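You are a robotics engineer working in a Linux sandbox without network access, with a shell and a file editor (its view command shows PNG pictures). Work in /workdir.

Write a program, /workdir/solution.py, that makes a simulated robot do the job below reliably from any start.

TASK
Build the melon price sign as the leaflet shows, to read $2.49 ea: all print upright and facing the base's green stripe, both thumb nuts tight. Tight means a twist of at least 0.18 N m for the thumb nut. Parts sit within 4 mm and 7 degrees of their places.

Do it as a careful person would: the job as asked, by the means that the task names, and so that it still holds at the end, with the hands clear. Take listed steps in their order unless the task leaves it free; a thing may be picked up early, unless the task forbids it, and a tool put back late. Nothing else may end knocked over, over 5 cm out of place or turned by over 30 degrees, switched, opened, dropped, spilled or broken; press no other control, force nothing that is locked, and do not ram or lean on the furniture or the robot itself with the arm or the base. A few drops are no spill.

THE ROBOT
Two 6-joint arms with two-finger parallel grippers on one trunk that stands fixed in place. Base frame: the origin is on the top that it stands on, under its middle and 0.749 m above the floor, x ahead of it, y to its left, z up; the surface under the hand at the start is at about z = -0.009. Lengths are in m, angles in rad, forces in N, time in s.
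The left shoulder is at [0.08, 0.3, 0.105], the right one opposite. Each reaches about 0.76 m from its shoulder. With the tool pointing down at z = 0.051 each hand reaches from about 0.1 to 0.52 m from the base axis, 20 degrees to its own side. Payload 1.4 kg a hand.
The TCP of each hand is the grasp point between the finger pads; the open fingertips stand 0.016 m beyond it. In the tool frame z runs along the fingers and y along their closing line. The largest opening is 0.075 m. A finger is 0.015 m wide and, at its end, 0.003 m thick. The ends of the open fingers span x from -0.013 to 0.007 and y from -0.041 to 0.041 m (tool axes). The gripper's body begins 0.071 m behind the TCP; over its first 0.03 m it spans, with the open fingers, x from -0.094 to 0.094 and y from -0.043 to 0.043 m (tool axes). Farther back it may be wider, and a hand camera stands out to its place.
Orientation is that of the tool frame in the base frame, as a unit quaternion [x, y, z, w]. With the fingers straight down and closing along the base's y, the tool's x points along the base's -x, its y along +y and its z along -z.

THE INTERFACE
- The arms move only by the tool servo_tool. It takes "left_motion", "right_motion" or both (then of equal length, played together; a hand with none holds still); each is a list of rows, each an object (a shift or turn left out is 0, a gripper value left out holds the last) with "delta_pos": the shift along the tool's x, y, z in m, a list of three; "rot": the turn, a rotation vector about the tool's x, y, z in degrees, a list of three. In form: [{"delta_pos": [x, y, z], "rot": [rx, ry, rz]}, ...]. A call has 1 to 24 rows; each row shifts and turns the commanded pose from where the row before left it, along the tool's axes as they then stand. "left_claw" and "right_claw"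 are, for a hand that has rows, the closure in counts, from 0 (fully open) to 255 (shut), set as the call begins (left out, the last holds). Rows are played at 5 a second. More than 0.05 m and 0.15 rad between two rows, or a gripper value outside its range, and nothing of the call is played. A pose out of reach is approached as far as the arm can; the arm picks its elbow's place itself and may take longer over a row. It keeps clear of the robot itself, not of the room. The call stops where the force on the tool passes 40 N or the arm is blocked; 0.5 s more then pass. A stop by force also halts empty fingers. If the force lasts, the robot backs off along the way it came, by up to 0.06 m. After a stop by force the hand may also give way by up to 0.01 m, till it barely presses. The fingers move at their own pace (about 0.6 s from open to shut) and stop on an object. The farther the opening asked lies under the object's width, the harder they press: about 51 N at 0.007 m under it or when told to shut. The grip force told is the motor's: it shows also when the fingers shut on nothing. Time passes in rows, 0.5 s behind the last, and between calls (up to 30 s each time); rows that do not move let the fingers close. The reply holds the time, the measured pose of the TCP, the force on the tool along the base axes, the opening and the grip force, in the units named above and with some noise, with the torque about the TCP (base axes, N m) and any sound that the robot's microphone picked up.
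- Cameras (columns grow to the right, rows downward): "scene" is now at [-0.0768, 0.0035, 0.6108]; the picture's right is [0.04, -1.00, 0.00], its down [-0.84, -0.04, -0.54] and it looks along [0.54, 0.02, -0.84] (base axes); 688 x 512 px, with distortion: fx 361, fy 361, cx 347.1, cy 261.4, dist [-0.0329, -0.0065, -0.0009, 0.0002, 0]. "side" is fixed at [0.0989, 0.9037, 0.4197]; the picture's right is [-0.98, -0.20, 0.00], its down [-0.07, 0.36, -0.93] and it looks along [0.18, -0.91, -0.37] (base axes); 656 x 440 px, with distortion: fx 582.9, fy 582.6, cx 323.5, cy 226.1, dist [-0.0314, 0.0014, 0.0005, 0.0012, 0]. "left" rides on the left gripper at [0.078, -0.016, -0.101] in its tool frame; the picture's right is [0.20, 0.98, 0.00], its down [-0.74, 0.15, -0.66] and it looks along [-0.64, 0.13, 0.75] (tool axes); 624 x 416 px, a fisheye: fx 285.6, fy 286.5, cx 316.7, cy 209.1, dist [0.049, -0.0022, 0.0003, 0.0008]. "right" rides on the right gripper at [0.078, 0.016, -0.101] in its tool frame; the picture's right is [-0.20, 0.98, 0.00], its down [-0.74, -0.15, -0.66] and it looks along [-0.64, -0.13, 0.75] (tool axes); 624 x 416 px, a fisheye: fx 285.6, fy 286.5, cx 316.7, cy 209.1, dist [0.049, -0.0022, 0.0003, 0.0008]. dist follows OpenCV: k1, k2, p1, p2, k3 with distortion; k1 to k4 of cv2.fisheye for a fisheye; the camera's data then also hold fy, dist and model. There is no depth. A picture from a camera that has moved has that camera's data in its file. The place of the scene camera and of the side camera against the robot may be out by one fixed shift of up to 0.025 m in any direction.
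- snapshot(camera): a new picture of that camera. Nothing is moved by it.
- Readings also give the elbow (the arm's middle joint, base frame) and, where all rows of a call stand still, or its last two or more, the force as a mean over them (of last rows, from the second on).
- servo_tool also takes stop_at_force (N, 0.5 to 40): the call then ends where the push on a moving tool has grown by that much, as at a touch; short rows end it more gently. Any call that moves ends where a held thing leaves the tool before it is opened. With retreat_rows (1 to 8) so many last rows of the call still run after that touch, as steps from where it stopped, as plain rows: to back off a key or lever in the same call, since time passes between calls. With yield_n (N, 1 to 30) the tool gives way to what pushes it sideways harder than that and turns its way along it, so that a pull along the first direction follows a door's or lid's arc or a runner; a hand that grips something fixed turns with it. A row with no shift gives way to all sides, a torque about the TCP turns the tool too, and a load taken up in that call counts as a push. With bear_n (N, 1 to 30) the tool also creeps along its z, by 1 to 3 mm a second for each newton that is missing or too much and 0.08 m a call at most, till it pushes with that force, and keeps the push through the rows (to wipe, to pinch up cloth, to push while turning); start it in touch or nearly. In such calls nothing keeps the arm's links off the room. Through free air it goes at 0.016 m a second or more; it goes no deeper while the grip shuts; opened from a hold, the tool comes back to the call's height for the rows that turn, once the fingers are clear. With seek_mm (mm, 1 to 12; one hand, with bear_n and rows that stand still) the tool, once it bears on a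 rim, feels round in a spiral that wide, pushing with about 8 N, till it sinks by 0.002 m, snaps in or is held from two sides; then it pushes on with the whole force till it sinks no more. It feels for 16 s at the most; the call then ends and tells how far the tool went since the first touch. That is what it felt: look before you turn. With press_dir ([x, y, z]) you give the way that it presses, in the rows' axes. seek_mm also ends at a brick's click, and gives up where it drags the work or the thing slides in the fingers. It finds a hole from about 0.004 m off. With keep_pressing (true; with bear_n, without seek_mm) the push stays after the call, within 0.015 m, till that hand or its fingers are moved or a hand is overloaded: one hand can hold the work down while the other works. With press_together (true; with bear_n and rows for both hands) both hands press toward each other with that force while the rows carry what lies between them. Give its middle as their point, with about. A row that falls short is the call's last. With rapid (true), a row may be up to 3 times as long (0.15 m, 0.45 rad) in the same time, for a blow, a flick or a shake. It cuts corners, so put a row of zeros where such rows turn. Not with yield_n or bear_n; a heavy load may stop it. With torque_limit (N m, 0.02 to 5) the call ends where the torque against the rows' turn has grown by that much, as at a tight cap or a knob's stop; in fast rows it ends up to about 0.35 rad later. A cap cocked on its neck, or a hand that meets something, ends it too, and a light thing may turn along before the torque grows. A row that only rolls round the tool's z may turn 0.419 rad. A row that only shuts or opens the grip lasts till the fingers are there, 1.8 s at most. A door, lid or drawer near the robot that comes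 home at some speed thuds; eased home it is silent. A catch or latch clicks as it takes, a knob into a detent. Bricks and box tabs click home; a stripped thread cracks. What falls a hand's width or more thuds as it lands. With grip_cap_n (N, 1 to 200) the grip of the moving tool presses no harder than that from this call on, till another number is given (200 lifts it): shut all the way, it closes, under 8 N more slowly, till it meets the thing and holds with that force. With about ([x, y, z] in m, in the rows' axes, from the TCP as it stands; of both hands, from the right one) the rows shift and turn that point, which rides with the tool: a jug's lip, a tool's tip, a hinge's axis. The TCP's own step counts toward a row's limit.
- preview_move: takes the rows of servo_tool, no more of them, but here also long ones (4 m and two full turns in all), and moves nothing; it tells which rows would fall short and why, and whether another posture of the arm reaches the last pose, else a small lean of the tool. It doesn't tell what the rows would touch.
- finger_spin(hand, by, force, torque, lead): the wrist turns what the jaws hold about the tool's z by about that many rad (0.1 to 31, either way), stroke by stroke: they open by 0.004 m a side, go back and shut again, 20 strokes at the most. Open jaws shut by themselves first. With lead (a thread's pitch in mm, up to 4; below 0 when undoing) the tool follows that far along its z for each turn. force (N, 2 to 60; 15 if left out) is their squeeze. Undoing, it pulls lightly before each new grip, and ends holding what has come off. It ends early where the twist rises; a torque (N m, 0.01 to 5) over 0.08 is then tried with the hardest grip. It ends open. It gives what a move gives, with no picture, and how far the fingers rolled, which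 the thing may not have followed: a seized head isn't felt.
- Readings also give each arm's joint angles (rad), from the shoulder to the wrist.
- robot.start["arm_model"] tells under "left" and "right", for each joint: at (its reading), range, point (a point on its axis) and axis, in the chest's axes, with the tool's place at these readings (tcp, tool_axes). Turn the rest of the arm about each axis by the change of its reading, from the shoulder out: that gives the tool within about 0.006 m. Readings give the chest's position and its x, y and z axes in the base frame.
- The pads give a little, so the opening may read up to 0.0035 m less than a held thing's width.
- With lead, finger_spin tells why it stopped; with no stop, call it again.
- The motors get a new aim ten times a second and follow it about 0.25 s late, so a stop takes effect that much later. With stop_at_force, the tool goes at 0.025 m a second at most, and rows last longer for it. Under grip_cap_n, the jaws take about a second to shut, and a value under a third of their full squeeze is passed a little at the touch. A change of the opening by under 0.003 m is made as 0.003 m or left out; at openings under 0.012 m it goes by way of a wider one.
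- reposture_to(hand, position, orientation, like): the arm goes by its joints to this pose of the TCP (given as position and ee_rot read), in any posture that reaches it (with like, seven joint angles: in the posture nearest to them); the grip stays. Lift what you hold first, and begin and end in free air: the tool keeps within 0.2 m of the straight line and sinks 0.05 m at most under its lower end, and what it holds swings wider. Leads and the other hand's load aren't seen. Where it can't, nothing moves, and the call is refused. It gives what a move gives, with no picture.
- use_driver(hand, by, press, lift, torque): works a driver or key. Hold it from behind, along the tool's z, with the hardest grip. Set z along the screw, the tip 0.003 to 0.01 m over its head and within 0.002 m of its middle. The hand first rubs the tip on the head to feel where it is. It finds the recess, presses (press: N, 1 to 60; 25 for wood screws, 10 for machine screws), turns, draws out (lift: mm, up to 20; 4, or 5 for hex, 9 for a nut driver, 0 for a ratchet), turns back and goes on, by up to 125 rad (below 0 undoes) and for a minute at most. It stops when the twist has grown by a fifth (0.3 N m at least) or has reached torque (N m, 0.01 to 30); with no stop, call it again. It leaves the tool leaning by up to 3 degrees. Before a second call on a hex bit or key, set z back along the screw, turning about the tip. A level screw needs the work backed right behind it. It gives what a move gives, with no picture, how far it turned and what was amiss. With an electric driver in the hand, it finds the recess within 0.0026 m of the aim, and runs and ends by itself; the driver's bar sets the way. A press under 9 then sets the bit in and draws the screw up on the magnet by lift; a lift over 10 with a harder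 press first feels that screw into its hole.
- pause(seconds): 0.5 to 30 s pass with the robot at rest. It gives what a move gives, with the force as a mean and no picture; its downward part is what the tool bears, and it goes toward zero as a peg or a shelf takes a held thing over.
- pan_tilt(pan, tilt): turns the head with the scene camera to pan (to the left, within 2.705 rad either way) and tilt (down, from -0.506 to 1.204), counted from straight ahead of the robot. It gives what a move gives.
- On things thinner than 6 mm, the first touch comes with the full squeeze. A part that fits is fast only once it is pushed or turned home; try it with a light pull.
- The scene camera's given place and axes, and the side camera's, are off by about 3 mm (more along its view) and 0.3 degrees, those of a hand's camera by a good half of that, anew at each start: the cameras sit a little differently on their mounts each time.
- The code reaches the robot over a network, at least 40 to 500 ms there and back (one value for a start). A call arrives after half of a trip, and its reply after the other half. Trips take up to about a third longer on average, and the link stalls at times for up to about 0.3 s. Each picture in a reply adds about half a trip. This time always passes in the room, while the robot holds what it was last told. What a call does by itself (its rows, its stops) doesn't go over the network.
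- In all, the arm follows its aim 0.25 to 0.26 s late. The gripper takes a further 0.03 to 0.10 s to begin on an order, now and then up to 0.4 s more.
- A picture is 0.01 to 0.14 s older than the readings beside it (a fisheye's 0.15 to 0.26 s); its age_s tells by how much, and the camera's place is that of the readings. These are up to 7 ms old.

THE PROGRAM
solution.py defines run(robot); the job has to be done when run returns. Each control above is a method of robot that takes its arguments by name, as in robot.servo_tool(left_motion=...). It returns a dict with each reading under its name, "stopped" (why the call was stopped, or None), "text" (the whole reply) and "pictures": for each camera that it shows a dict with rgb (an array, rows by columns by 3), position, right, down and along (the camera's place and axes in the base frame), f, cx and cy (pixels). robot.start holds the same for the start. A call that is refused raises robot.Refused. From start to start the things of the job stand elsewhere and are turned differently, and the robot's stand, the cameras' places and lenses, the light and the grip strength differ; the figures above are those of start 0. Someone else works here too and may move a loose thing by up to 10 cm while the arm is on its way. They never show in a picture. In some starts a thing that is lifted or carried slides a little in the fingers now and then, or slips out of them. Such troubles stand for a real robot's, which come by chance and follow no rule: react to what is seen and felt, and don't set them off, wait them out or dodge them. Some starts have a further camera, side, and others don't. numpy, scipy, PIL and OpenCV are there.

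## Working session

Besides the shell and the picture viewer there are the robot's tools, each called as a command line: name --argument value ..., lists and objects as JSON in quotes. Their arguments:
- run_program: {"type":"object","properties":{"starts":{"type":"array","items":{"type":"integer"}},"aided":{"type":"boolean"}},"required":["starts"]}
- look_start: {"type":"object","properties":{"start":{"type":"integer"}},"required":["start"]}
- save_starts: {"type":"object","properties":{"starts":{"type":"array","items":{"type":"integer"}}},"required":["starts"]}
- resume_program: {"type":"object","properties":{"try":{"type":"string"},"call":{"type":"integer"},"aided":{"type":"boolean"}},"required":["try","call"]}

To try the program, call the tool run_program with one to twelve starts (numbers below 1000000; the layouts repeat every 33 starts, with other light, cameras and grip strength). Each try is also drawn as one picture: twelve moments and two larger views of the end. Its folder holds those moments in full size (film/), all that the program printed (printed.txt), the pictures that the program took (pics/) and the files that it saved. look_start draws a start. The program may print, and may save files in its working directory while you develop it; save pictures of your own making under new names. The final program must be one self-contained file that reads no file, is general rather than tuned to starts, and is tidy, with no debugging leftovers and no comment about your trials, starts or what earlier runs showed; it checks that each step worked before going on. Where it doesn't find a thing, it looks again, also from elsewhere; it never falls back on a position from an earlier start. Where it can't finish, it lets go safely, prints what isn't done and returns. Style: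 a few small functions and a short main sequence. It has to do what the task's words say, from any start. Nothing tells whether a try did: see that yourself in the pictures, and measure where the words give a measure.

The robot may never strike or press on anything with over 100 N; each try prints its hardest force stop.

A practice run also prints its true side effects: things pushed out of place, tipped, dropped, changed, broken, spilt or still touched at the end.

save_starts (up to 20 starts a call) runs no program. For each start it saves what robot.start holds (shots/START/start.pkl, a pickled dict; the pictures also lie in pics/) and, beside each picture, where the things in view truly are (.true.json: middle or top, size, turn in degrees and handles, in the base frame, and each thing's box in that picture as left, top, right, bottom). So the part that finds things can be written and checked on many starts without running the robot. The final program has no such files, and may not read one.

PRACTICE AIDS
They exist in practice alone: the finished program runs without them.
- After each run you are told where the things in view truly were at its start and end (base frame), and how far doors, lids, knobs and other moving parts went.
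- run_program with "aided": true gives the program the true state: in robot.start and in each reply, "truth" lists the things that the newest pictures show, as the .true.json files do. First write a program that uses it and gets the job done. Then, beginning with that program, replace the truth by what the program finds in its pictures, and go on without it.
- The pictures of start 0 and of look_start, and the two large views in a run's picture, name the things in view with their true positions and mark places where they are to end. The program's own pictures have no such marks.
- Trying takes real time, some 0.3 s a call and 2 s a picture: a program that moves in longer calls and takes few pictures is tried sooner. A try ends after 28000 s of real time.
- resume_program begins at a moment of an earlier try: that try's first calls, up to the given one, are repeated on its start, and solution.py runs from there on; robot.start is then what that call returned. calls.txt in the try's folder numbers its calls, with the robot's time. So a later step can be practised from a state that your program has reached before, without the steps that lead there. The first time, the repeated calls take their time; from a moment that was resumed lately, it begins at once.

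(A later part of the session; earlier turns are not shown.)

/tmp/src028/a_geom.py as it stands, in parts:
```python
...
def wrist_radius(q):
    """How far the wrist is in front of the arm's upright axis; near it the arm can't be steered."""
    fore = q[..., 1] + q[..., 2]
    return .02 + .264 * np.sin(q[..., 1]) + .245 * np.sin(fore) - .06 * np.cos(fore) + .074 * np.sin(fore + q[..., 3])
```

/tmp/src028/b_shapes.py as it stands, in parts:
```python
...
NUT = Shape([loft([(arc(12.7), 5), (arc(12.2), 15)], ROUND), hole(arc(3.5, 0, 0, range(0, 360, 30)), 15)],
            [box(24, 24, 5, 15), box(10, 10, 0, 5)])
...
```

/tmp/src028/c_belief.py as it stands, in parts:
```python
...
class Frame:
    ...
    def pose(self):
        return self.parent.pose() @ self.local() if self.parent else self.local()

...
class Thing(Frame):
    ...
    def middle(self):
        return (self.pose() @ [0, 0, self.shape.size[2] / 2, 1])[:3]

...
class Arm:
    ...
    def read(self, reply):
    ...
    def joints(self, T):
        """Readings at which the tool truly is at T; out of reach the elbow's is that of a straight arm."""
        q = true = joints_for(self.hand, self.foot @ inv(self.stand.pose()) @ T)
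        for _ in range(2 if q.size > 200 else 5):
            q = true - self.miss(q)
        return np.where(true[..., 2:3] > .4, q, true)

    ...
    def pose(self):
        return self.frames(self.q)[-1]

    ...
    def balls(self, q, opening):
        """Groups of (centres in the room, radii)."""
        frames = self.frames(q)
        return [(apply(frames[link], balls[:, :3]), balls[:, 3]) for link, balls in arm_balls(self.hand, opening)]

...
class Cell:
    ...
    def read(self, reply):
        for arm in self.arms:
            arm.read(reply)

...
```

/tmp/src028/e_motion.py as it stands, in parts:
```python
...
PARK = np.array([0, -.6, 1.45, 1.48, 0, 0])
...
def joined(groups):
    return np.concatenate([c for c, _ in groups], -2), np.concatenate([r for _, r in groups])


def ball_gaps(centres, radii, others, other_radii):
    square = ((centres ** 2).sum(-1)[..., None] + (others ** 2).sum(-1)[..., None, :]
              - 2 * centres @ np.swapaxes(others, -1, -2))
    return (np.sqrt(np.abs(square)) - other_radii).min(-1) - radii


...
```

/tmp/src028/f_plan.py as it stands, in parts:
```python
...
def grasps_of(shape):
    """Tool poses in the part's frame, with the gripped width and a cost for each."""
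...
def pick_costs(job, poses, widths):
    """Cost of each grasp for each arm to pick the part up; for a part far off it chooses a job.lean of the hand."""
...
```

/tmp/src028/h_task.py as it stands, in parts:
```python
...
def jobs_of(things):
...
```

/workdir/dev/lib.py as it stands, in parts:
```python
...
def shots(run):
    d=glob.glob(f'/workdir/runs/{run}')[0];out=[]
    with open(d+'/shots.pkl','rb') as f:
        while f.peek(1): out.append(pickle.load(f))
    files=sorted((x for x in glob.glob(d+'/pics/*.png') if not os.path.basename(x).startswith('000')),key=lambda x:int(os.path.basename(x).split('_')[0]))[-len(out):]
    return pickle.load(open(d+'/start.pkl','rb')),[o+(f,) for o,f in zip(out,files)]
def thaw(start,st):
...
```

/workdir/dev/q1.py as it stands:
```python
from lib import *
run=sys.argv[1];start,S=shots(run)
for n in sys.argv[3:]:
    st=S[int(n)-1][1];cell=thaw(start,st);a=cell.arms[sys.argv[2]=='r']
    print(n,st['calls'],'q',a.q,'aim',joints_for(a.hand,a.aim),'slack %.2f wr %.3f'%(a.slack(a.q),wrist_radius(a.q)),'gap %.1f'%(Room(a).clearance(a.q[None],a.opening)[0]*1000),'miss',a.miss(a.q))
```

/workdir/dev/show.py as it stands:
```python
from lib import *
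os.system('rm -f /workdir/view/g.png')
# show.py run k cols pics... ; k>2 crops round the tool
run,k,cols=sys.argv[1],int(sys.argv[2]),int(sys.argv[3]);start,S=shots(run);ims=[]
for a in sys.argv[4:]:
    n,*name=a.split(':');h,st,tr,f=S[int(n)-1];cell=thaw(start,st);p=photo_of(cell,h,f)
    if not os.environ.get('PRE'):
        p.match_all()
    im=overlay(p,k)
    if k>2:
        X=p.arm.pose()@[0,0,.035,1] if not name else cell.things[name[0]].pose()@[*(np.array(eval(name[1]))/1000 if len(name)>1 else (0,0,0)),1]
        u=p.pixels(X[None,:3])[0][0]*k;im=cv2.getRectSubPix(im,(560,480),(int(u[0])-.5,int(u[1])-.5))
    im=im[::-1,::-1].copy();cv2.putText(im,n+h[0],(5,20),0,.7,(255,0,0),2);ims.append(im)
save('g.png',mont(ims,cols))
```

```bash
cd /workdir/dev && python q1.py 028_start133 l 482 483 484 485 486; sed -n '1800,1811p' ../runs/028_start133/calls.txt | tr '\n' ';'; grep "choose melon" ../runs/028_start133/log.txt | head; grep -n "pic 48[2-5]" -A1 ../runs/028_start133/log.txt | cut -c1-150; python show.py 028_start133 1 3 482 484 485 486 535 552
```

```text
482 1791 q [-0.24  0.63  1.07  1.32 -0.45 -1.18] aim [-0.23  0.63  1.07  1.32 -0.45 -1.19] slack 0.21 wr 0.434 gap 39.9 miss [ 0.01 -0.09  0.17 -0.13 -0.05  0.  ]
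483 1795 q [-0.24  0.63  1.07  1.33 -0.45 -1.19] aim [-0.23  0.64  1.08  1.33 -0.44 -1.2 ] slack 0.20 wr 0.435 gap 37.7 miss [ 0.01 -0.1   0.17 -0.14 -0.05  0.  ]
484 1800 q [-0.27  0.65  1.16  1.2  -0.44 -1.15] aim [-0.28  0.63  1.19  1.2  -0.43 -1.15] slack 0.33 wr 0.442 gap 9.3 miss [ 0.01 -0.09  0.17 -0.14 -0.05  0.01]
485 1804 q [-0.3   0.67  1.21  1.13 -0.43 -1.12] aim [-0.3   0.65  1.25  1.12 -0.42 -1.12] slack 0.41 wr 0.445 gap 7.9 miss [ 0.01 -0.09  0.16 -0.14 -0.05  0.01]
486 1814 q [-0.24  0.63  1.09  1.32 -0.44 -1.18] aim [-0.24  0.64  1.08  1.31 -0.45 -1.19] slack 0.21 wr 0.434 gap 30.8 miss [ 0.01 -0.09  0.17 -0.14 -0.05  0.  ]
1800 2942.6 s snapshot;1801 2944.8 s servo_tool;1802 2945.9 s servo_tool;1803 2947.4 s pause;1804 2947.8 s snapshot;1805 2949.9 s servo_tool;1806 2951.0 s servo_tool;1807 2952.2 s servo_tool;1808 2953.5 s servo_tool;1809 2959.8 s servo_tool;1810 2961.5 s servo_tool;1811 2964.0 s servo_tool;1005:2931   pic 482 l [-0.  -0.1  0.1] base:17/18 mepanel:2/18
1006:2936   pic 483 l [ 0.1 -0.2 -0.2] base:18/18 mepanel:6/18
1007:2942   pic 484 l [0.1 0.  0.2] base:19/19 instrip:1/6
1008:2947   pic 485 l [-0.4 -0.3  0.3] base:19/19
1009-2952 STOP stopped in row 1 (left hand): the force on the tool passed its limit at 40 N (the readings are from after the stop); the commanded pose
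```

View /workdir/view/g.png

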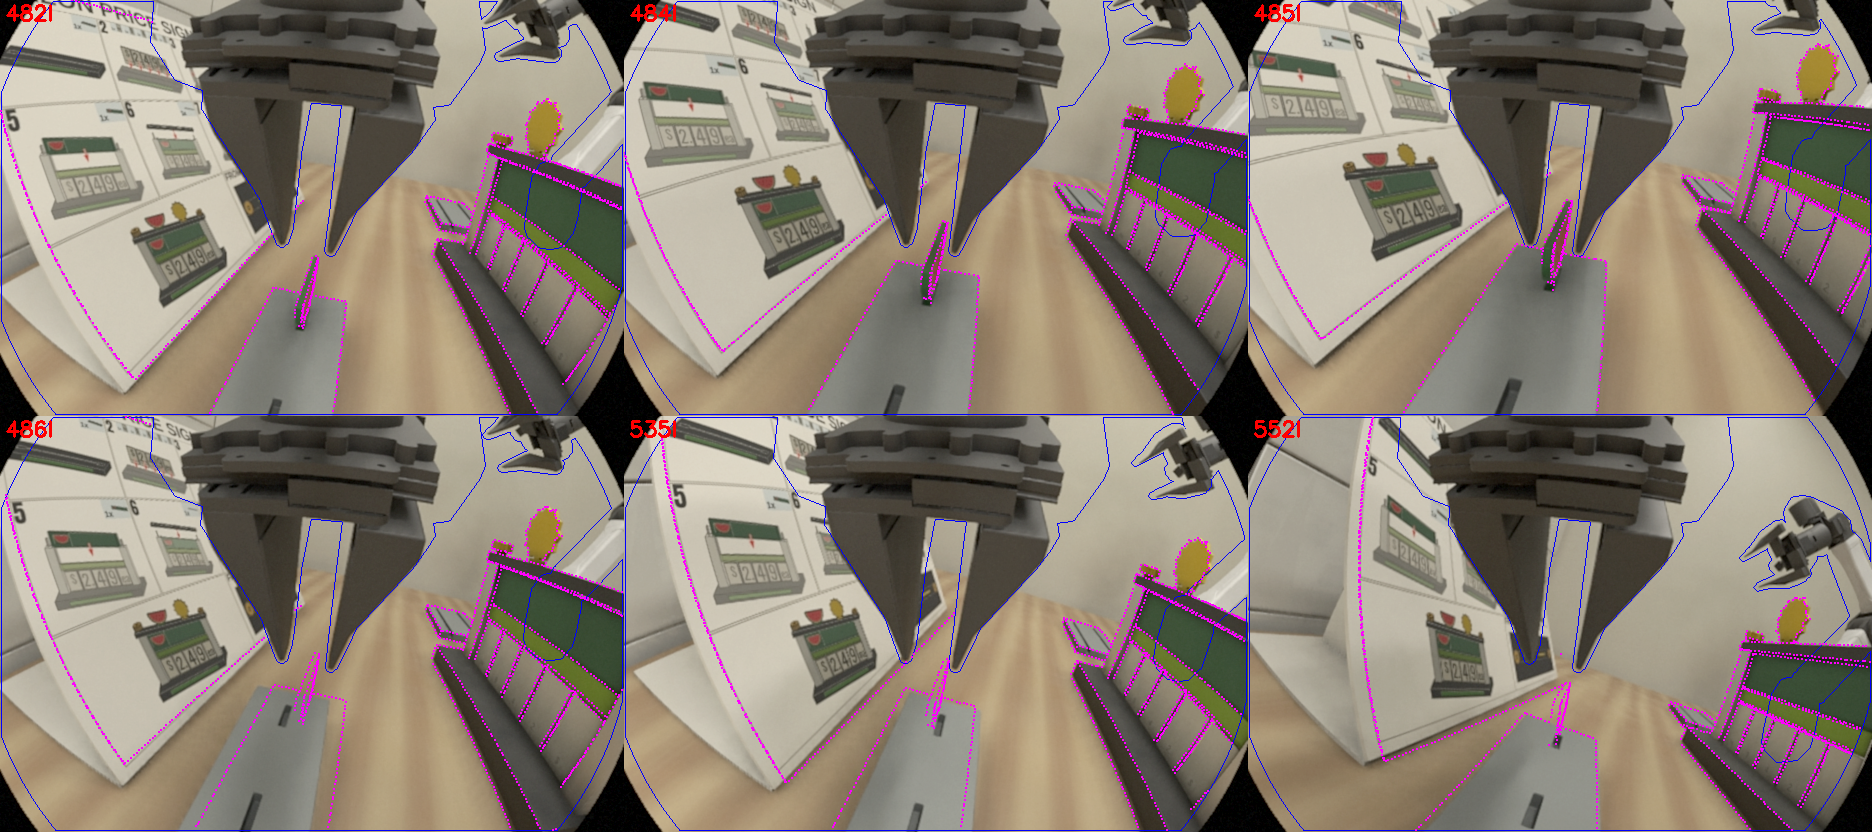

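```bash
cd /workdir && W=130 ./lk 028_start144 "PLAN nut 1" "PLAN nut 2" "nut1" | grep -v "choose [bptlc]\|moved\| \.\. " | head -48; echo; W=150 ./lk 028_start143 "PLAN post 2" "SITS" "post2" | grep -v "choose [bptlc]" | head -24
```

```text
1216 PLAN nut 1 call 1101 [('right', [0.0, 0.013], -20)] 4.95
1216 PLAN nut 1 call 1101 [('right', [0.0, 0.011], 0), ('T', 0, '')] 4.77
1216 PLAN nut 1 call 1101 [('right', [0.0, 0.013], -20)] 4.53
344r 345r 346r 1248 right hand out of reach, approached as far as the arm can: row 2 (row 2: the arm would meet the robot's body; 
1250 right hand out of reach, approached as far as the arm can: row 1 (row 1: the arm would meet the robot's body; short by 0.013 
1250 right hand out of reach, approached as far as the arm can: row 1 (row 1: the arm would meet the robot's body; short by 0.008 
1251 right hand out of reach, approached as far as the arm can: row 1 (row 1: the arm would meet the robot's body; short by 0.009 
347r 1253 right hand out of reach, approached as far as the arm can: row 1 (row 1: the arm would meet the robot's body; short by 0
1254 right hand out of reach, approached as far as the arm can: row 1 (row 1: the arm would meet the robot's body; short by 0.01 m
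1255 right hand out of reach, approached as far as the arm can: row 1 (row 1: the arm would meet the robot's body; short by 0.009 
1256 right hand out of reach, approached as far as the arm can: row 1 (row 1: the arm would meet the robot's body; short by 0.01 m
1258 GRIP 0.00
1262 SETBACK the nut 1 is not between the fingers
1326 choose nut 1 3 [88.9 88.6 88.1 0. ]
1326 choose nut 2 2 [88.9 88.2 0. ]
1326 PLAN nut 1 call 1171 [('right', [0.0, 0.013], -20)] 4.83
1326 PLAN nut 1 call 1171 [('right', [0.0, 0.011], 0), ('T', 0, '')] 4.94
1326 PLAN nut 1 call 1171 [('right', [0.0, 0.013], -20)] 5.06
361r 362r 363r 1368 right hand out of reach, approached as far as the arm can: row 2 (row 2: the arm would meet the robot's body; 
1370 right hand out of reach, approached as far as the arm can: row 1 (row 1: the arm would meet the robot's body; short by 0.013 
1370 right hand out of reach, approached as far as the arm can: row 1 (row 1: the arm would meet the robot's body; short by 0.008 
1371 right hand out of reach, approached as far as the arm can: row 1 (row 1: the arm would meet the robot's body; short by 0.009 
364r 1373 right hand out of reach, approached as far as the arm can: row 1 (row 1: the arm would meet the robot's body; short by 0
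1374 right hand out of reach, approached as far as the arm can: row 1 (row 1: the arm would meet the robot's body; short by 0.01 m
1375 right hand out of reach, approached as far as the arm can: row 1 (row 1: the arm would meet the robot's body; short by 0.011 
1376 right hand out of reach, approached as far as the arm can: row 1 (row 1: the arm would meet the robot's body; short by 0.01 m
1378 GRIP 0.00
1381 SETBACK the nut 1 is not between the fingers
1446 choose nut 2 2 [86.8 85.5 0. ]
1446 choose nut 1 20 [88.3 87.5 87.4 87.3 87.3 87.1]
378l 379l 380r 381r 1508 choose nut 1 20 [205.4 205.4 205. 205. 204.7 204.7]
1508 PLAN nut 1 call 1254 [('right', [0.0, 0.011], -25)] 4.39
1508 PLAN nut 1 call 1254 [('right', [0.0, 0.011], 0), ('T', 0, '')] 4.31
1508 PLAN nut 1 call 1254 [('right', [0.0, 0.011], -25)] 4.43
382r 383r 384r 1545 right hand out of reach, approached as far as the arm can: row 2 (row 2: the arm would meet the robot's body; 
1547 right hand out of reach, approached as far as the arm can: row 1 (row 1: the arm would meet the robot's body; short by 0.012 
1548 right hand out of reach, approached as far as the arm can: row 1 (row 1: the arm would meet the robot's body; short by 0.009 
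1548 right hand out of reach, approached as far as the arm can: row 1 (row 1: the arm would meet the robot's body; short by 0.008 
385r 1550 right hand out of reach, approached as far as the arm can: row 1 (row 1: the arm would meet the robot's body; short by 0
1552 right hand out of reach, approached as far as the arm can: row 1 (row 1: the arm would meet the robot's body; short by 0.009 
1552 right hand out of reach, approached as far as the arm can: row 1 (row 1: the arm would meet the robot's body; short by 0.01 m
1553 right hand out of reach, approached as far as the arm can: row 1 (row 1: the arm would meet the robot's body; short by 0.01 m
1556 GRIP 0.00
1557 right hand out of reach, approached as far as the arm can: row 1 (row 1: the arm would meet the robot's body; short by 0.004 
1558 SETBACK the nut 1 is not between the fingers
1614 choose nut 2 2 [88.3 88.3 0. ]
1614 choose nut 1 20 [90.4 90.1 89.9 89.8 88.9 87.3]
402r 1681 choose nut 1 20 [196.9 196.6 196. 196. 195. 194.2]

1086 PLAN post 2 call 807 [('left', [0.0, 0.095], -60)] 0.23
209l 210l 211l 212l 1117 GRIP 23.60
1122 moved post holder [14.9 21.5 6.6 21.4] [-3.9 -4.3 -0. -0. -0. -26.4]
213l 48/49 1122 PLAN post 2 call 838 [('left', [0.0, 0.094], -60)] 0.11
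214l 51/52 1128 .. [-9.3 -8.6 59.1] [-9.3 -8. 59.5] [-3.8, 3.8, -3.7]
215l 51/52 1137 moved post holder [23.5 38.2 7.9 39.1] [1.4 0.1 -0. 0. 0. 59.2]
216r 56/58 1137 .. [-9. -8.3 59.1] [-9. -8. 59.5] [-3.9, 4.9, -3.8]
1140 SETBACK the left arm is held back
217l 52/52 1151 PLAN post 2 call 854 [('left', [0.0, 0.094], -60)] 0.11
218l 51/52 1157 .. [-8.3 -5.1 48.9] [-8.3 -4.7 49.5] [-3.2, 4.4, -3.9]
219l 51/52 220r 34/35 1166 .. [-8.3 -3.6 48.6] [-8.3 -3.4 49.1] [-4.7, 4.1, -2.7]
1171 SETBACK the left arm is held back
221l 52/52 1181 PLAN post 2 call 871 [('left', [0.0, 0.094], -60)] 0.10
222l 51/52 1187 .. [-7.9 -6.2 52.2] [-7.9 -5.9 52.9] [-4.6, 4.3, -3.1]
223l 52/52 224r 47/48 1196 .. [-8.1 -6.5 52.3] [-8.1 -6.3 52.9] [-4.0, 4.0, -3.5]
225l 51/52 226r 68/76 1206 .. [-6.7 -3.9 0.2] [-6.7 -3.9 0.6] [4.3, -4.3, -0.1]
1206 STEP 0
227l 51/51 228r 70/76 1211 .. [0.2 -0.4 -3.5] [0.2 -0.5 -3.4] [3.4, -3.4, -0.9]
-7.47 -14.07 -19.28 -23.28 -27.28 -31.28 229l 45/45 230r 68/72 1222 .. [-0.2 0.2 -19. ] [-0.2 0.1 -19.1] [0.4, 0.3, 1.3]
231l 232r 1229 .. [-0. 0.2 -19. ] [-0. 0. -19.] [1.8, -2.8, 0.2]
1229 SITS [-0. 0.2 -19. ] [-0. 0. -19.]
```

```bash
cd /workdir/dev && python q1.py 028_start143 l 214 215 217 219 221 223 225 227; python q1.py 028_start144 r 345 346 347 385; grep "PLAN nut 1" ../runs/028_start144/log.txt | tail -3; python - <<'E'
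exec(open('lib.py').read())
start,S=shots('028_start144');cell=thaw(start,S[346][1]);a=cell.arms[1]
print(a.pose()[:3],cell.things['nut 1'].pose()[:3,3],a.camera.pose()[:3,3])
E
sed -n '/^def beads/,$p' ../src/b_shapes.py; python show.py 028_start144 1 2 346 347
```

```text
214 841 q [-0.84  0.72  0.9   0.53 -0.48 -0.36] aim [-0.84  0.72  0.88  0.51 -0.49 -0.37] slack 0.40 wr 0.504 gap 73.7 miss [ 0.02  0.    0.02  0.04 -0.04  0.03]
215 844 q [-0.84  0.72  0.9   0.53 -0.48 -0.36] aim [-0.84  0.72  0.88  0.51 -0.49 -0.37] slack 0.40 wr 0.504 gap 54.1 miss [ 0.02  0.    0.03  0.04 -0.05  0.03]
217 852 q [-0.84  0.72  0.94  0.5  -0.48 -0.35] aim [-0.84  0.72  0.92  0.5  -0.48 -0.36] slack 0.44 wr 0.505 gap 49.4 miss [ 0.02  0.    0.02  0.04 -0.04  0.03]
219 860 q [-0.84  0.74  0.9   0.51 -0.48 -0.36] aim [-0.84  0.73  0.89  0.5  -0.5  -0.37] slack 0.40 wr 0.509 gap 68.4 miss [ 0.02  0.    0.02  0.04 -0.05  0.03]
221 869 q [-0.83  0.74  0.89  0.55 -0.49 -0.37] aim [-0.83  0.73  0.89  0.53 -0.49 -0.37] slack 0.39 wr 0.507 gap 71.1 miss [ 0.02  0.    0.02  0.04 -0.05  0.03]
223 877 q [-0.83  0.75  0.88  0.54 -0.49 -0.36] aim [-0.83  0.74  0.87  0.51 -0.5  -0.37] slack 0.38 wr 0.508 gap 45.2 miss [ 0.02  0.    0.02  0.04 -0.05  0.03]
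225 886 q [-0.84  0.7   1.19  0.24 -0.49 -0.35] aim [-0.84  0.67  1.19  0.23 -0.5  -0.35] slack 0.69 wr 0.503 gap 31.8 miss [ 0.02  0.01  0.02  0.05 -0.05  0.03]
227 891 q [-0.85  0.68  1.25  0.18 -0.48 -0.35] aim [-0.86  0.65  1.25  0.18 -0.48 -0.34] slack 0.75 wr 0.499 gap 25.4 miss [ 0.02  0.01  0.02  0.04 -0.05  0.03]
345 1109 q [ 0.73 -0.33  2.29  1.51 -0.22 -1.91] aim [ 0.74 -0.33  2.29  1.52 -0.23 -1.92] slack 0.03 wr 0.160 gap 27.8 miss [-0.05  0.03  0.01 -0.02 -0.03  0.03]
346 1114 q [ 0.71 -0.45  2.47  1.33 -0.28 -1.87] aim [ 0.69 -0.47  2.47  1.32 -0.29 -1.85] slack 0.19 wr 0.136 gap 9.3 miss [-0.06  0.03  0.01 -0.02 -0.03  0.04]
347 1120 q [ 0.7  -0.5   2.54  1.26 -0.3  -1.85] aim [ 0.69 -0.51  2.54  1.26 -0.3  -1.84] slack 0.21 wr 0.127 gap 5.4 miss [-0.06  0.03  0.01 -0.03 -0.02  0.05]
385 1272 q [ 0.14 -0.49  2.54  1.28  0.39  1.97] aim [ 0.15 -0.49  2.54  1.28  0.4   1.97] slack 0.09 wr 0.127 gap 5.8 miss [-0.02  0.06  0.   -0.02 -0.03  0.  ]
2390 PLAN nut 1 call 1679 [('right', [0.0, 0.011], 0), ('T', 0, '')] 3.60
2390 PLAN nut 1 call 1679 [('right', [0.0, 0.013], -20)] 3.76
2438 PLAN nut 1 call 1704 [('right', [0.003, 0.019], -20)] 1.94
[[-0.4   0.91  0.08  0.16]
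 [ 0.85  0.4  -0.34 -0.24]
 [-0.34 -0.07 -0.94  0.03]] [ 0.16 -0.25 -0.01] [ 0.13 -0.13  0.1 ]
def beads(a, b, radius, count):
    """A row of balls (x, y, z, radius), given in mm."""
    return np.c_[np.linspace(a, b, count), np.full(count, radius)] * MM


def finger_balls(depths):
    """Balls that fill a finger at these distances from its tip."""
    radii = np.interp(depths, [0, 31, 61], [1.4, 4.5, 11])
    return np.vstack([beads((7 - r, r, 16 - d), (1.3 * r - 5 - .88 * d, r, 16 - d), r, 2 + (d > 10))
                      for d, r in zip(depths, radii)])


FINGER = [finger_balls([1.5, 7, 13, 21, 31]),
          np.vstack([finger_balls([32, 44, 58]), beads((-6, 15, -57), (-82, 14, -61), 15, 4)])]
LIMBS = [(0, beads((0, 0, -40), (15, 0, 40), 52, 3)),
         (1, beads((0, 0, 50), (0, 0, 264), 42, 5)),
         (2, beads((30, 0, 45), (190, 0, 60), 42, 4)),
         (3, np.vstack([beads((0, 0, 0), (62, 0, -74), 42, 3), beads((0, 0, -74), (0, 0, -74), 38, 1)])),
         (6, beads((-44, 0, -115), (-44, 0, -140), 36, 2)),
         (6, np.vstack([beads((-1, y, -85), (-80, y, -88), 22, 3) for y in (-26, 26)])),
         (6, beads((-2, 0, -83), (-84, 0, -83), 13, 7)),
         (6, beads((10, 0, -115), (55, 0, -112), 16, 3))]


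def arm_balls(hand, opening):
    """The arm as convex groups of balls: a list of (link, balls)."""
    camera = np.array([[85, -17 * SIDE[hand], -109, 20]]) * MM
    return LIMBS + [(6, camera)] + [(6, (balls + [0, opening / 2, 0, 0]) * [1, s, 1, 1]) for balls in FINGER for s in (1, -1)]


# ---------------------------------------------------------------- shapes (mm)
# A part's origin is the middle of its foot; x runs along it, z up, the print faces -y.

SHARP, HOLE, ROUND = range(3)
UP = np.array([0, 0, 1.])
EDGE_NUMBERS = itertools.count()


def line(a, b, face, other_face, kind=SHARP, number=None):
    """Samples of an edge: point, step to the next, the two face normals, kind, edge number."""
    a, b = np.array(a, float) * MM, np.array(b, float) * MM
    n = max(1, round(norm(b - a) / .0015))
    rest = np.r_[(b - a) / n, face, other_face, kind, next(EDGE_NUMBERS) if number is None else number]
    return np.c_[a + (np.arange(n)[:, None] + .5) / n * (b - a), np.tile(rest, (n, 1))]


def rect(w, d, x=0, y=0):
    return [(x + i * w / 2, y + j * d / 2) for i, j in ((-1, -1), (1, -1), (1, 1), (-1, 1))]


def arc(r, x=0, y=0, angles=range(0, 360, 20)):
    return [(x + r * np.cos(t), y + r * np.sin(t)) for t in np.radians(angles)]


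def loft(rings, kind=SHARP, foot=True):
    """Edges of a solid through rings (anticlockwise outline, height) with equally many corners."""
    rings = np.array([np.c_[outline, [z] * len(outline)] for outline, z in rings], float)
    nexts = np.roll(rings, -1, 1)
    faces = np.cross(nexts[1:] - rings[:-1], rings[1:] - nexts[:-1])
    faces = np.r_[[0 * rings[0] - UP], faces / norm(faces, axis=-1)[..., None], [0 * rings[0] + UP]]
    edges = []
    for k, i in np.ndindex(rings.shape[:2]):
        if (k or foot) and faces[k, i] @ faces[k + 1, i] < .99:
            edges.append(line(rings[k, i], nexts[k, i], faces[k, i], faces[k + 1, i]))
        if k:
            edges.append(line(rings[k - 1, i], rings[k, i], faces[k, i], faces[k, i - 1], kind))
    return np.vstack(edges)


def prism(outline, low, high, kind=SHARP, foot=True):
    return loft([(outline, low), (outline, high)], kind, foot)


def hole(outline, z):
    return np.vstack([line([*a, z], [*b, z], UP, UP, HOLE) for a, b in zip(outline, outline[1:] + outline[:1])])


def moved(edges, rotation):
    return np.c_[apply(rotation, edges[:, :12].reshape(-1, 3)).reshape(-1, 12), edges[:, 12:]]


def cutout(outline):
    """Edges of a standing 4 mm sheet."""
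    return moved(prism(outline, -2, 2, ROUND), turn('x', PI / 2))


def box(w, d, low, high, x=0, y=0):
    return np.array([x, y, (low + high) / 2, w / 2, d / 2, (high - low) / 2]) * MM


class Shape:
    """Edges to look for, and boxes (middle, half size) that hide and obstruct."""

    def __init__(self, edges, boxes):
        self.edges, self.boxes = np.vstack(edges), np.array(boxes)
        self.size = np.ptp(self.edges[:, :3], axis=0)
        cells = np.unique(np.round(self.edges[:, :3] / .012), axis=0, return_index=True)[1]
        self.points = self.edges[cells, :3]


def block(w, d, h, holes=()):
    return Shape([prism(rect(w, d), 0, h)] + [hole(outline, h) for outline in holes], [box(w, d, 0, h)])


def plate(w, d, h, lead_in):
    return Shape([loft([(rect(w - 4, d / 2), 0), (rect(w, d), lead_in), (rect(w, d), h)])], [box(w, d, 0, h)])


def post_shape():
    def grooved(half):
        return [(-12, -9), (12, -9), (12, -half), (5, -half), (5, half), (12, half), (12, 9), (-12, 9)]

    lower = loft([(rect(19, 13), 0), (rect(24, 18), 4), (rect(24, 18), 76.5)])
    stud = [(arc(r, STUD, 0, range(0, 360, 30)), z) for r, z in ((3, 143), (3, 165.5), (2, 167))]
    return Shape([lower[lower[:, 2] < .0764], loft(stud, ROUND, foot=False),
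                  loft([(grooved(2.65), 76.5), (grooved(2.65), 139), (grooved(4.6), 143)], foot=False)],
                 [box(24, 18, 0, 76.5), box(17, 18, 0, 143, -3.5), box(5.5, 5.5, 143, 167, STUD)]
                 + [box(24, d, 0, h, 0, s * (9 - d / 2)) for s in (-1, 1) for d, h in ((6.3, 139), (4.4, 143))])


def star_outline():
    rays = [arc(24 if angle % 30 else 28, 0, 39.5, [angle])[0] for angle in range(-60, 241, 15)]
    return [(-12, 0), (12, 0)] + rays


FINGER_OUTLINE = np.array([(7, 59.2, -45), (7, 46.4, -15), (7, 40, 16), (7, 37.5, 16), (-4.9, 37.5, 16),
                           (-23.8, 37.8, -6), (-45.7, 39.5, -30)])
OPEN_FINGERS = Shape([line(a * [1, s, 1], b * [1, s, 1], UP, -UP)
                      for a, b in zip(FINGER_OUTLINE, FINGER_OUTLINE[1:]) for s in (1, -1)], [])
STUD = -3
BASE = block(274, 90, 24, [rect(38.6, 6.7, 41 * i) for i in range(-2, 3)] + [rect(25.2, 19.5, x) for x in (-116, 116)])
TILE = plate(37, 5, 68, 3)
POST = post_shape()
STRIP = plate(220.4, 4, 18, 2)
PANEL = plate(220.4, 4, 47, 2)
BAR = block(268, 20, 12, [outline for s in (-1, 1) for outline in (arc(4.2, 119 * s), rect(25.2, 5.2, 45 * s))])
NUT = Shape([loft([(arc(12.7), 5), (arc(12.2), 15)], ROUND), hole(arc(3.5, 0, 0, range(0, 360, 30)), 15)],
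            [box(24, 24, 5, 15), box(10, 10, 0, 5)])
RIND = hole(arc(27, 0, 44, range(180, 361, 20)) + arc(29.3, 0, 44, range(360, 179, -20)), 2)
MELON = Shape([cutout([(-12, 0), (12, 0)] + arc(32, 0, 44, np.r_[-68:1:17, 180:249:17])), moved(RIND, turn('x', PI / 2))],
              [box(64, 4, 18, 44), box(24, 4, 0, 18)])
STAR = Shape([cutout(star_outline())], [box(54, 4, 15, 67), box(24, 4, 0, 15)])
TILE_HOLDER = Shape([prism(rect(220, 110), 0, 17.7), prism(rect(220, 41, 0, 34.5), 17.7, 50, foot=False)],
                    [box(220, 110, 0, 17.7), box(220, 41, 0, 50, 0, 34.5)])
POST_HOLDER = block(280, 60, 24)
PANEL_HOLDER = block(170, 90, 14)
LEAFLET = Shape([moved(prism(rect(420, 315, 0, 157.5), -1, 0), turn('x', 1.))],
                [box(420, 200 - y, 0, 1.56 * y + 45, 0, 100 + y / 2) for y in range(0, 160, 30)])
WALL = Shape([line((0, 0, 0), (1, 0, 0), -UP, -UP)], [box(3000, 100, 0, 1000, 0, 50)])
```

View /workdir/view/g.png

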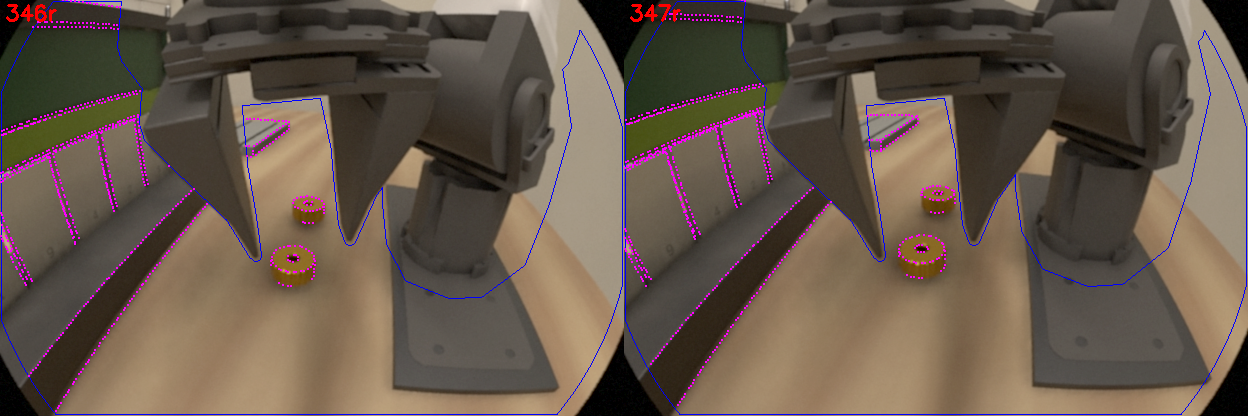

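```bash
cd /workdir/dev && cat > f4.py <<'E'
from lib import *
out=[]
for run in sorted(os.path.basename(r) for r in glob.glob('/workdir/runs/0[12][34689]*')):
    if run<'018': continue
    try: start,S=shots(run)
    except Exception as e: continue
    if len(S)<30 or not S[-1][1].get('v'): continue
    cell=thaw(start,S[-1][1]);bad=set();n=0
    for l in open(f'/workdir/runs/{run}/log.txt'):
        if l.split()[1:2]==['pic']: n=int(l.split()[2])
        if "robot's body" in l: bad|={n,n+1}
    for i,arm in enumerate(cell.arms):
        G=[]
        for k,s in enumerate(S):
            a=s[1]['arms'][i]
            if wrist_radius(a['q'])>.2: continue
            g=arm.balls(a['q'],a['opening']);M=np.array([[ball_gaps(*x,*y).min() for y in g[:3]] for x in g[4:]])
            G.append((M.min()*1000,k+1,np.unravel_index(M.argmin(),M.shape)))
        G.sort()
        for grp in ([g for g in G if g[1] in bad][:1],[g for g in G if g[1] not in bad][:1]):
            for g in grp:
                if g[0]<12: out.append((round(g[0],1),run[2:],arm.hand[0],g[1],int(g[2][0])+4,int(g[2][1]),'BAD'*(g[1] in bad)))
for o in sorted(out): print(*o)
E
python f4.py; cat > f5.py <<'E'
from lib import *
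start,S=shots('028_start144');cell=thaw(start,S[343][1])
for a in cell.arms: a.q=PARK
jobs=jobs_of(cell.things)
for job in jobs[10:12]:
    poses,widths,costs=grasps_of(NUT);c=pick_costs(job,poses,widths);print(job.part.middle(),job.lean[1,2])
    for arm,ca in zip(cell.arms,c):
        ks=np.argsort(ca)[:400];ks=ks[np.isfinite(ca[ks])]
        if not len(ks): continue
        g=arm.balls(arm.joints(job.part.pose()@poses[ks]@job.lean),.043);own=ball_gaps(*joined(g[4:]),*joined(g[:3])).min(1)*1000
        k=np.argsort(-own)[:4];print(arm.hand,len(ks),ca[ks][:4],own[:4],'|',ca[ks][k],own[k],np.degrees(np.arctan2(poses[ks[k],2,0],-poses[ks[k],2,2])))
E
python f5.py
```

```text
-1.9 3_start117 r 168 8 0 BAD
-1.9 3_start117 r 169 8 0 
-1.9 8_start144 r 364 12 0 BAD
-0.4 9_start105 l 101 11 0 BAD
0.2 8_start138 l 23 11 0 
0.5 9_start105 l 21 11 0 
1.7 6_start129 r 416 5 0 
1.8 6_start155 l 197 8 1 
2.3 3_start105 l 109 11 0 BAD
3.0 3_start115 r 368 11 0 
3.1 3_start105 l 21 11 0 
3.9 4_start111 r 373 5 0 
5.5 4_start115 r 412 12 0 
6.3 8_start144 r 547 5 0 
8.8 8_start135 r 410 5 0 
8.9 3_start111 r 370 5 0 
9.5 6_start127 l 68 8 0 
11.0 9_start102 r 377 12 0 
[ 0.16 -0.25 -0.  ] 0.0
left 4 [0.97 1.15 1.52 1.68] [66.97 67.11 75.02 75.07] | [1.68 1.52 1.15 0.97] [75.07 75.02 67.11 66.97] [-45. -45. -40. -40.]
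right 94 [0.01 0.03 0.04 0.07] [ 4.58  8.69  1.21 13.26] | [0.54 0.2  0.42 0.12] [19.79 19.77 18.45 18.21] [25. 25. 20. 20.]
[ 0.17 -0.32 -0.  ] 0.0
right 79 [0.   0.01 0.01 0.03] [ 2.3   6.36  7.44 12.06] | [0.65 0.77 0.29 0.39] [35.14 35.12 34.77 34.66] [30. 35. 30. 35.]
```

```bash
cd /workdir && W=130 ./lk 028_start140 "PLAN star" "SETBACK" "rtopper" | tail -8; echo;  W=130 ./lk 028_start134 "PLAN melon" "SETBACK" "ntopper" | tail -24;  echo;  W=130 ./lk 028_start141 "PLAN star" "SETBACK" "rtopper" | tail -24
```

```text
2280 PLAN star topper call 1644 [('left', [0.0, 0.04], -40)] 0.65
443l 444l 445l 446l 2311 GRIP 3.20
447l 23/26 2316 PLAN star topper call 1674 [('left', [0.0, 0.041], -39)] 0.60
448l 23/25 2323 .. [4.3 -6.7 10.5] [4.2 -7.1 11.8] [1.6, -1.3, 2.1]
449l 24/25 450r 23/29 2335 .. [2.3 -6.8 11.9] [2.2 -7.2 13.3] [1.7, -2.7, 1.3]
2339 SETBACK the left arm is held back

2392 PLAN melon topper call 1692 [('left', [0.0, 0.028], -40)] 0.74
465l 466l 467l 468l 2423 GRIP 3.10
469l 25/31 2429 PLAN melon topper call 1719 [('left', [0.0, 0.026], -39)] 0.65
470l 27/33 2434 .. [1.7 2.4 15.6] [1.7 2.4 15.9] [0.8, -1.0, -1.9]
471l 20/33 472r 50/54 2451 .. [3.3 2.5 14.6] [3.3 2.3 14. ] [-0.4, -1.2, -1.6]
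473l 22/33 474r 51/53 2461 .. [2.6 -0.2 10.3] [2. -0.3 15.5] [2.1, -3.5, 2.2]
2461 STEP -1.00
475l 19/31 476r 51/56 2466 .. [2.2 -0.3 4.9] [1.6 -0.4 10. ] [1.9, -2.8, 1.8]
1.00 477l 20/31 478r 50/57 2471 .. [2.9 -0. 2.5] [2.4 -0.1 7.7] [2.1, -3.5, 0.9]
-1.00 479l 21/28 480r 50/57 2476 .. [3.1 -0. -1.5] [2.5 -0. 3.7] [2.1, -2.2, 1.2]
-3.00 481l 18/27 482r 50/57 2482 .. [2.6 0.1 -2.6] [2. 0.1 2.6] [2.8, -2.6, 1.6]
-5.00 483l 15/24 484r 51/56 2487 .. [3.2 -0.1 -4.7] [2.7 -0.1 0.6] [1.5, -1.1, 1.7]
485l 15/23 486r 53/55 2492 .. [1.1 0. -5. ] [0.5 0. 0.5] [1.8, -3.2, 1.0]
487l 16/30 488r 52/58 2498 .. [-3.6 3. -0.4] [-3.9 3.3 3.5] [-2.0, 4.0, -1.7]
489l 16/31 490r 51/59 2503 .. [-0.3 1.7 -0.2] [-0.4 1.8 2. ] [-2.7, 3.0, -2.0]
491l 15/32 492r 54/61 2509 .. [-0.6 1.8 -0.1] [-0.6 2. 0.5] [-1.4, 3.8, -2.2]
-3.80 -7.80 -11.80 493l 14/32 494r 53/60 2518 .. [6.6 4.8 0.1] [6.6 5. 1.1] [2.3, -3.6, 2.5]
-3.41 -7.41 495l 12/31 496r 54/61 2525 .. [3.3 3.1 -0. ] [3.3 4.1 0.7] [1.9, -2.3, 1.7]
-3.68 -7.68 497l 14/28 498r 52/58 2533 .. [5.5 1.2 -0.9] [5.4 0.5 -0.1] [2.1, -3.4, 3.1]
-4.50 -8.50 499l 19/28 500r 53/61 2542 .. [3.1 3.5 -0.1] [3.1 3.7 -0.2] [2.0, -2.7, 1.6]
-4.15 -8.15 501l 14/29 502r 52/58 2549 .. [4.5 0.2 -1.4] [4.5 0.2 0.1] [2.7, -3.3, 2.9]
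-4.68 -8.68 -12.68 503l 14/32 504r 53/59 2558 .. [6.2 3.7 -0.1] [6.2 3.9 1.1] [2.4, -3.7, 1.9]
-3.47 -7.47 -11.47 505l 14/28 506r 52/57 2568 .. [3.9 0.7 -1. ] [3.9 0.6 -0.2] [2.1, -2.3, 1.8]
2568 SETBACK the melon topper sticks

2473 PLAN star topper call 1794 [('left', [-0.015, 0.04], -45)] 0.55
491l 492l 493l 494l 2495 GRIP 3.20
495l 15/15 2500 PLAN star topper call 1815 [('left', [-0.015, 0.039], -44)] 0.49
496l 16/17 2509 .. [0.6 -1.3 18.4] [0.6 -1.5 18.9] [-1.5, 5.5, -4.2]
497l 17/17 2511 .. [0.5 -1.3 18.6] [0.5 -1.6 19.1] [-1.4, 5.9, -3.5]
498l 16/17 2516 .. [3.7 -3.3 1.5] [3.5 -3.5 3.9] [1.6, -4.2, 1.5]
2516 STEP -1.00
499l 17/18 2521 .. [2.2 -0.5 0.5] [2. -0.5 3.2] [-1.1, 1.5, -2.0]
-1.52 500l 16/18 2523 .. [4.7 0.2 -0.1] [4.5 0.1 2.8] [0.9, -3.7, 2.7]
-3.52 501l 12/12 2526 .. [5.1 0.5 -4.9] [4.9 0.4 -1.9] [1.7, -4.9, 1.0]
502l 12/12 2529 .. [4.6 0.4 -4.5] [4.3 0.3 -1.1] [1.9, -5.9, 1.2]
503l 16/17 2532 .. [-1.3 1.4 0.5] [-1.4 1.4 2.7] [-1.7, 3.6, -2.6]
504l 18/18 2535 .. [-1.3 1.2 0.4] [-1.4 1.3 1.8] [-0.6, 4.3, -2.5]
505l 17/18 2538 .. [-1.2 1. 0.3] [-1.2 1. 0.7] [-1.3, 5.2, -2.1]
-3.46 -7.46 506l 18/18 2543 .. [0.8 0.9 0.4] [0.8 1. 0.9] [1.8, -3.0, 2.4]
-3.37 -7.37 507l 17/18 2547 .. [-1.1 -0. 0.2] [-1.1 0.8 0.3] [-0.9, 3.1, -2.7]
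-3.76 -7.76 508l 17/18 2553 .. [2.3 -0.5 1.7] [2.3 -1.5 2.2] [-0.4, -0.4, -0.9]
-2.07 -6.07 509l 14/17 2559 .. [-0.7 4.2 6.4] [-0.7 4.2 5.9] [-0.1, 0.6, -0.4]
2.16 -3.26 -7.26 2565 moved cross bar [7.3 17.6 6.3 15.2] [0.2 -2.6 0. 1.4 -0.2 21.6]
510l 15/15 2565 .. [0.6 2.5 -0. ] [0.6 2.1 1.4] [0.0, -1.2, -0.4]
-3.32 -7.32 511l 15/18 2571 .. [2.1 2. 0.7] [2.1 2.5 1.1] [0.4, -1.8, 0.1]
-3.06 -7.06 -11.06 -15.06 512l 17/18 2579 .. [1.1 -0.7 0.9] [1.1 -0.6 1.7] [1.1, -4.7, 2.3]
2579 SETBACK the star topper sticks
```

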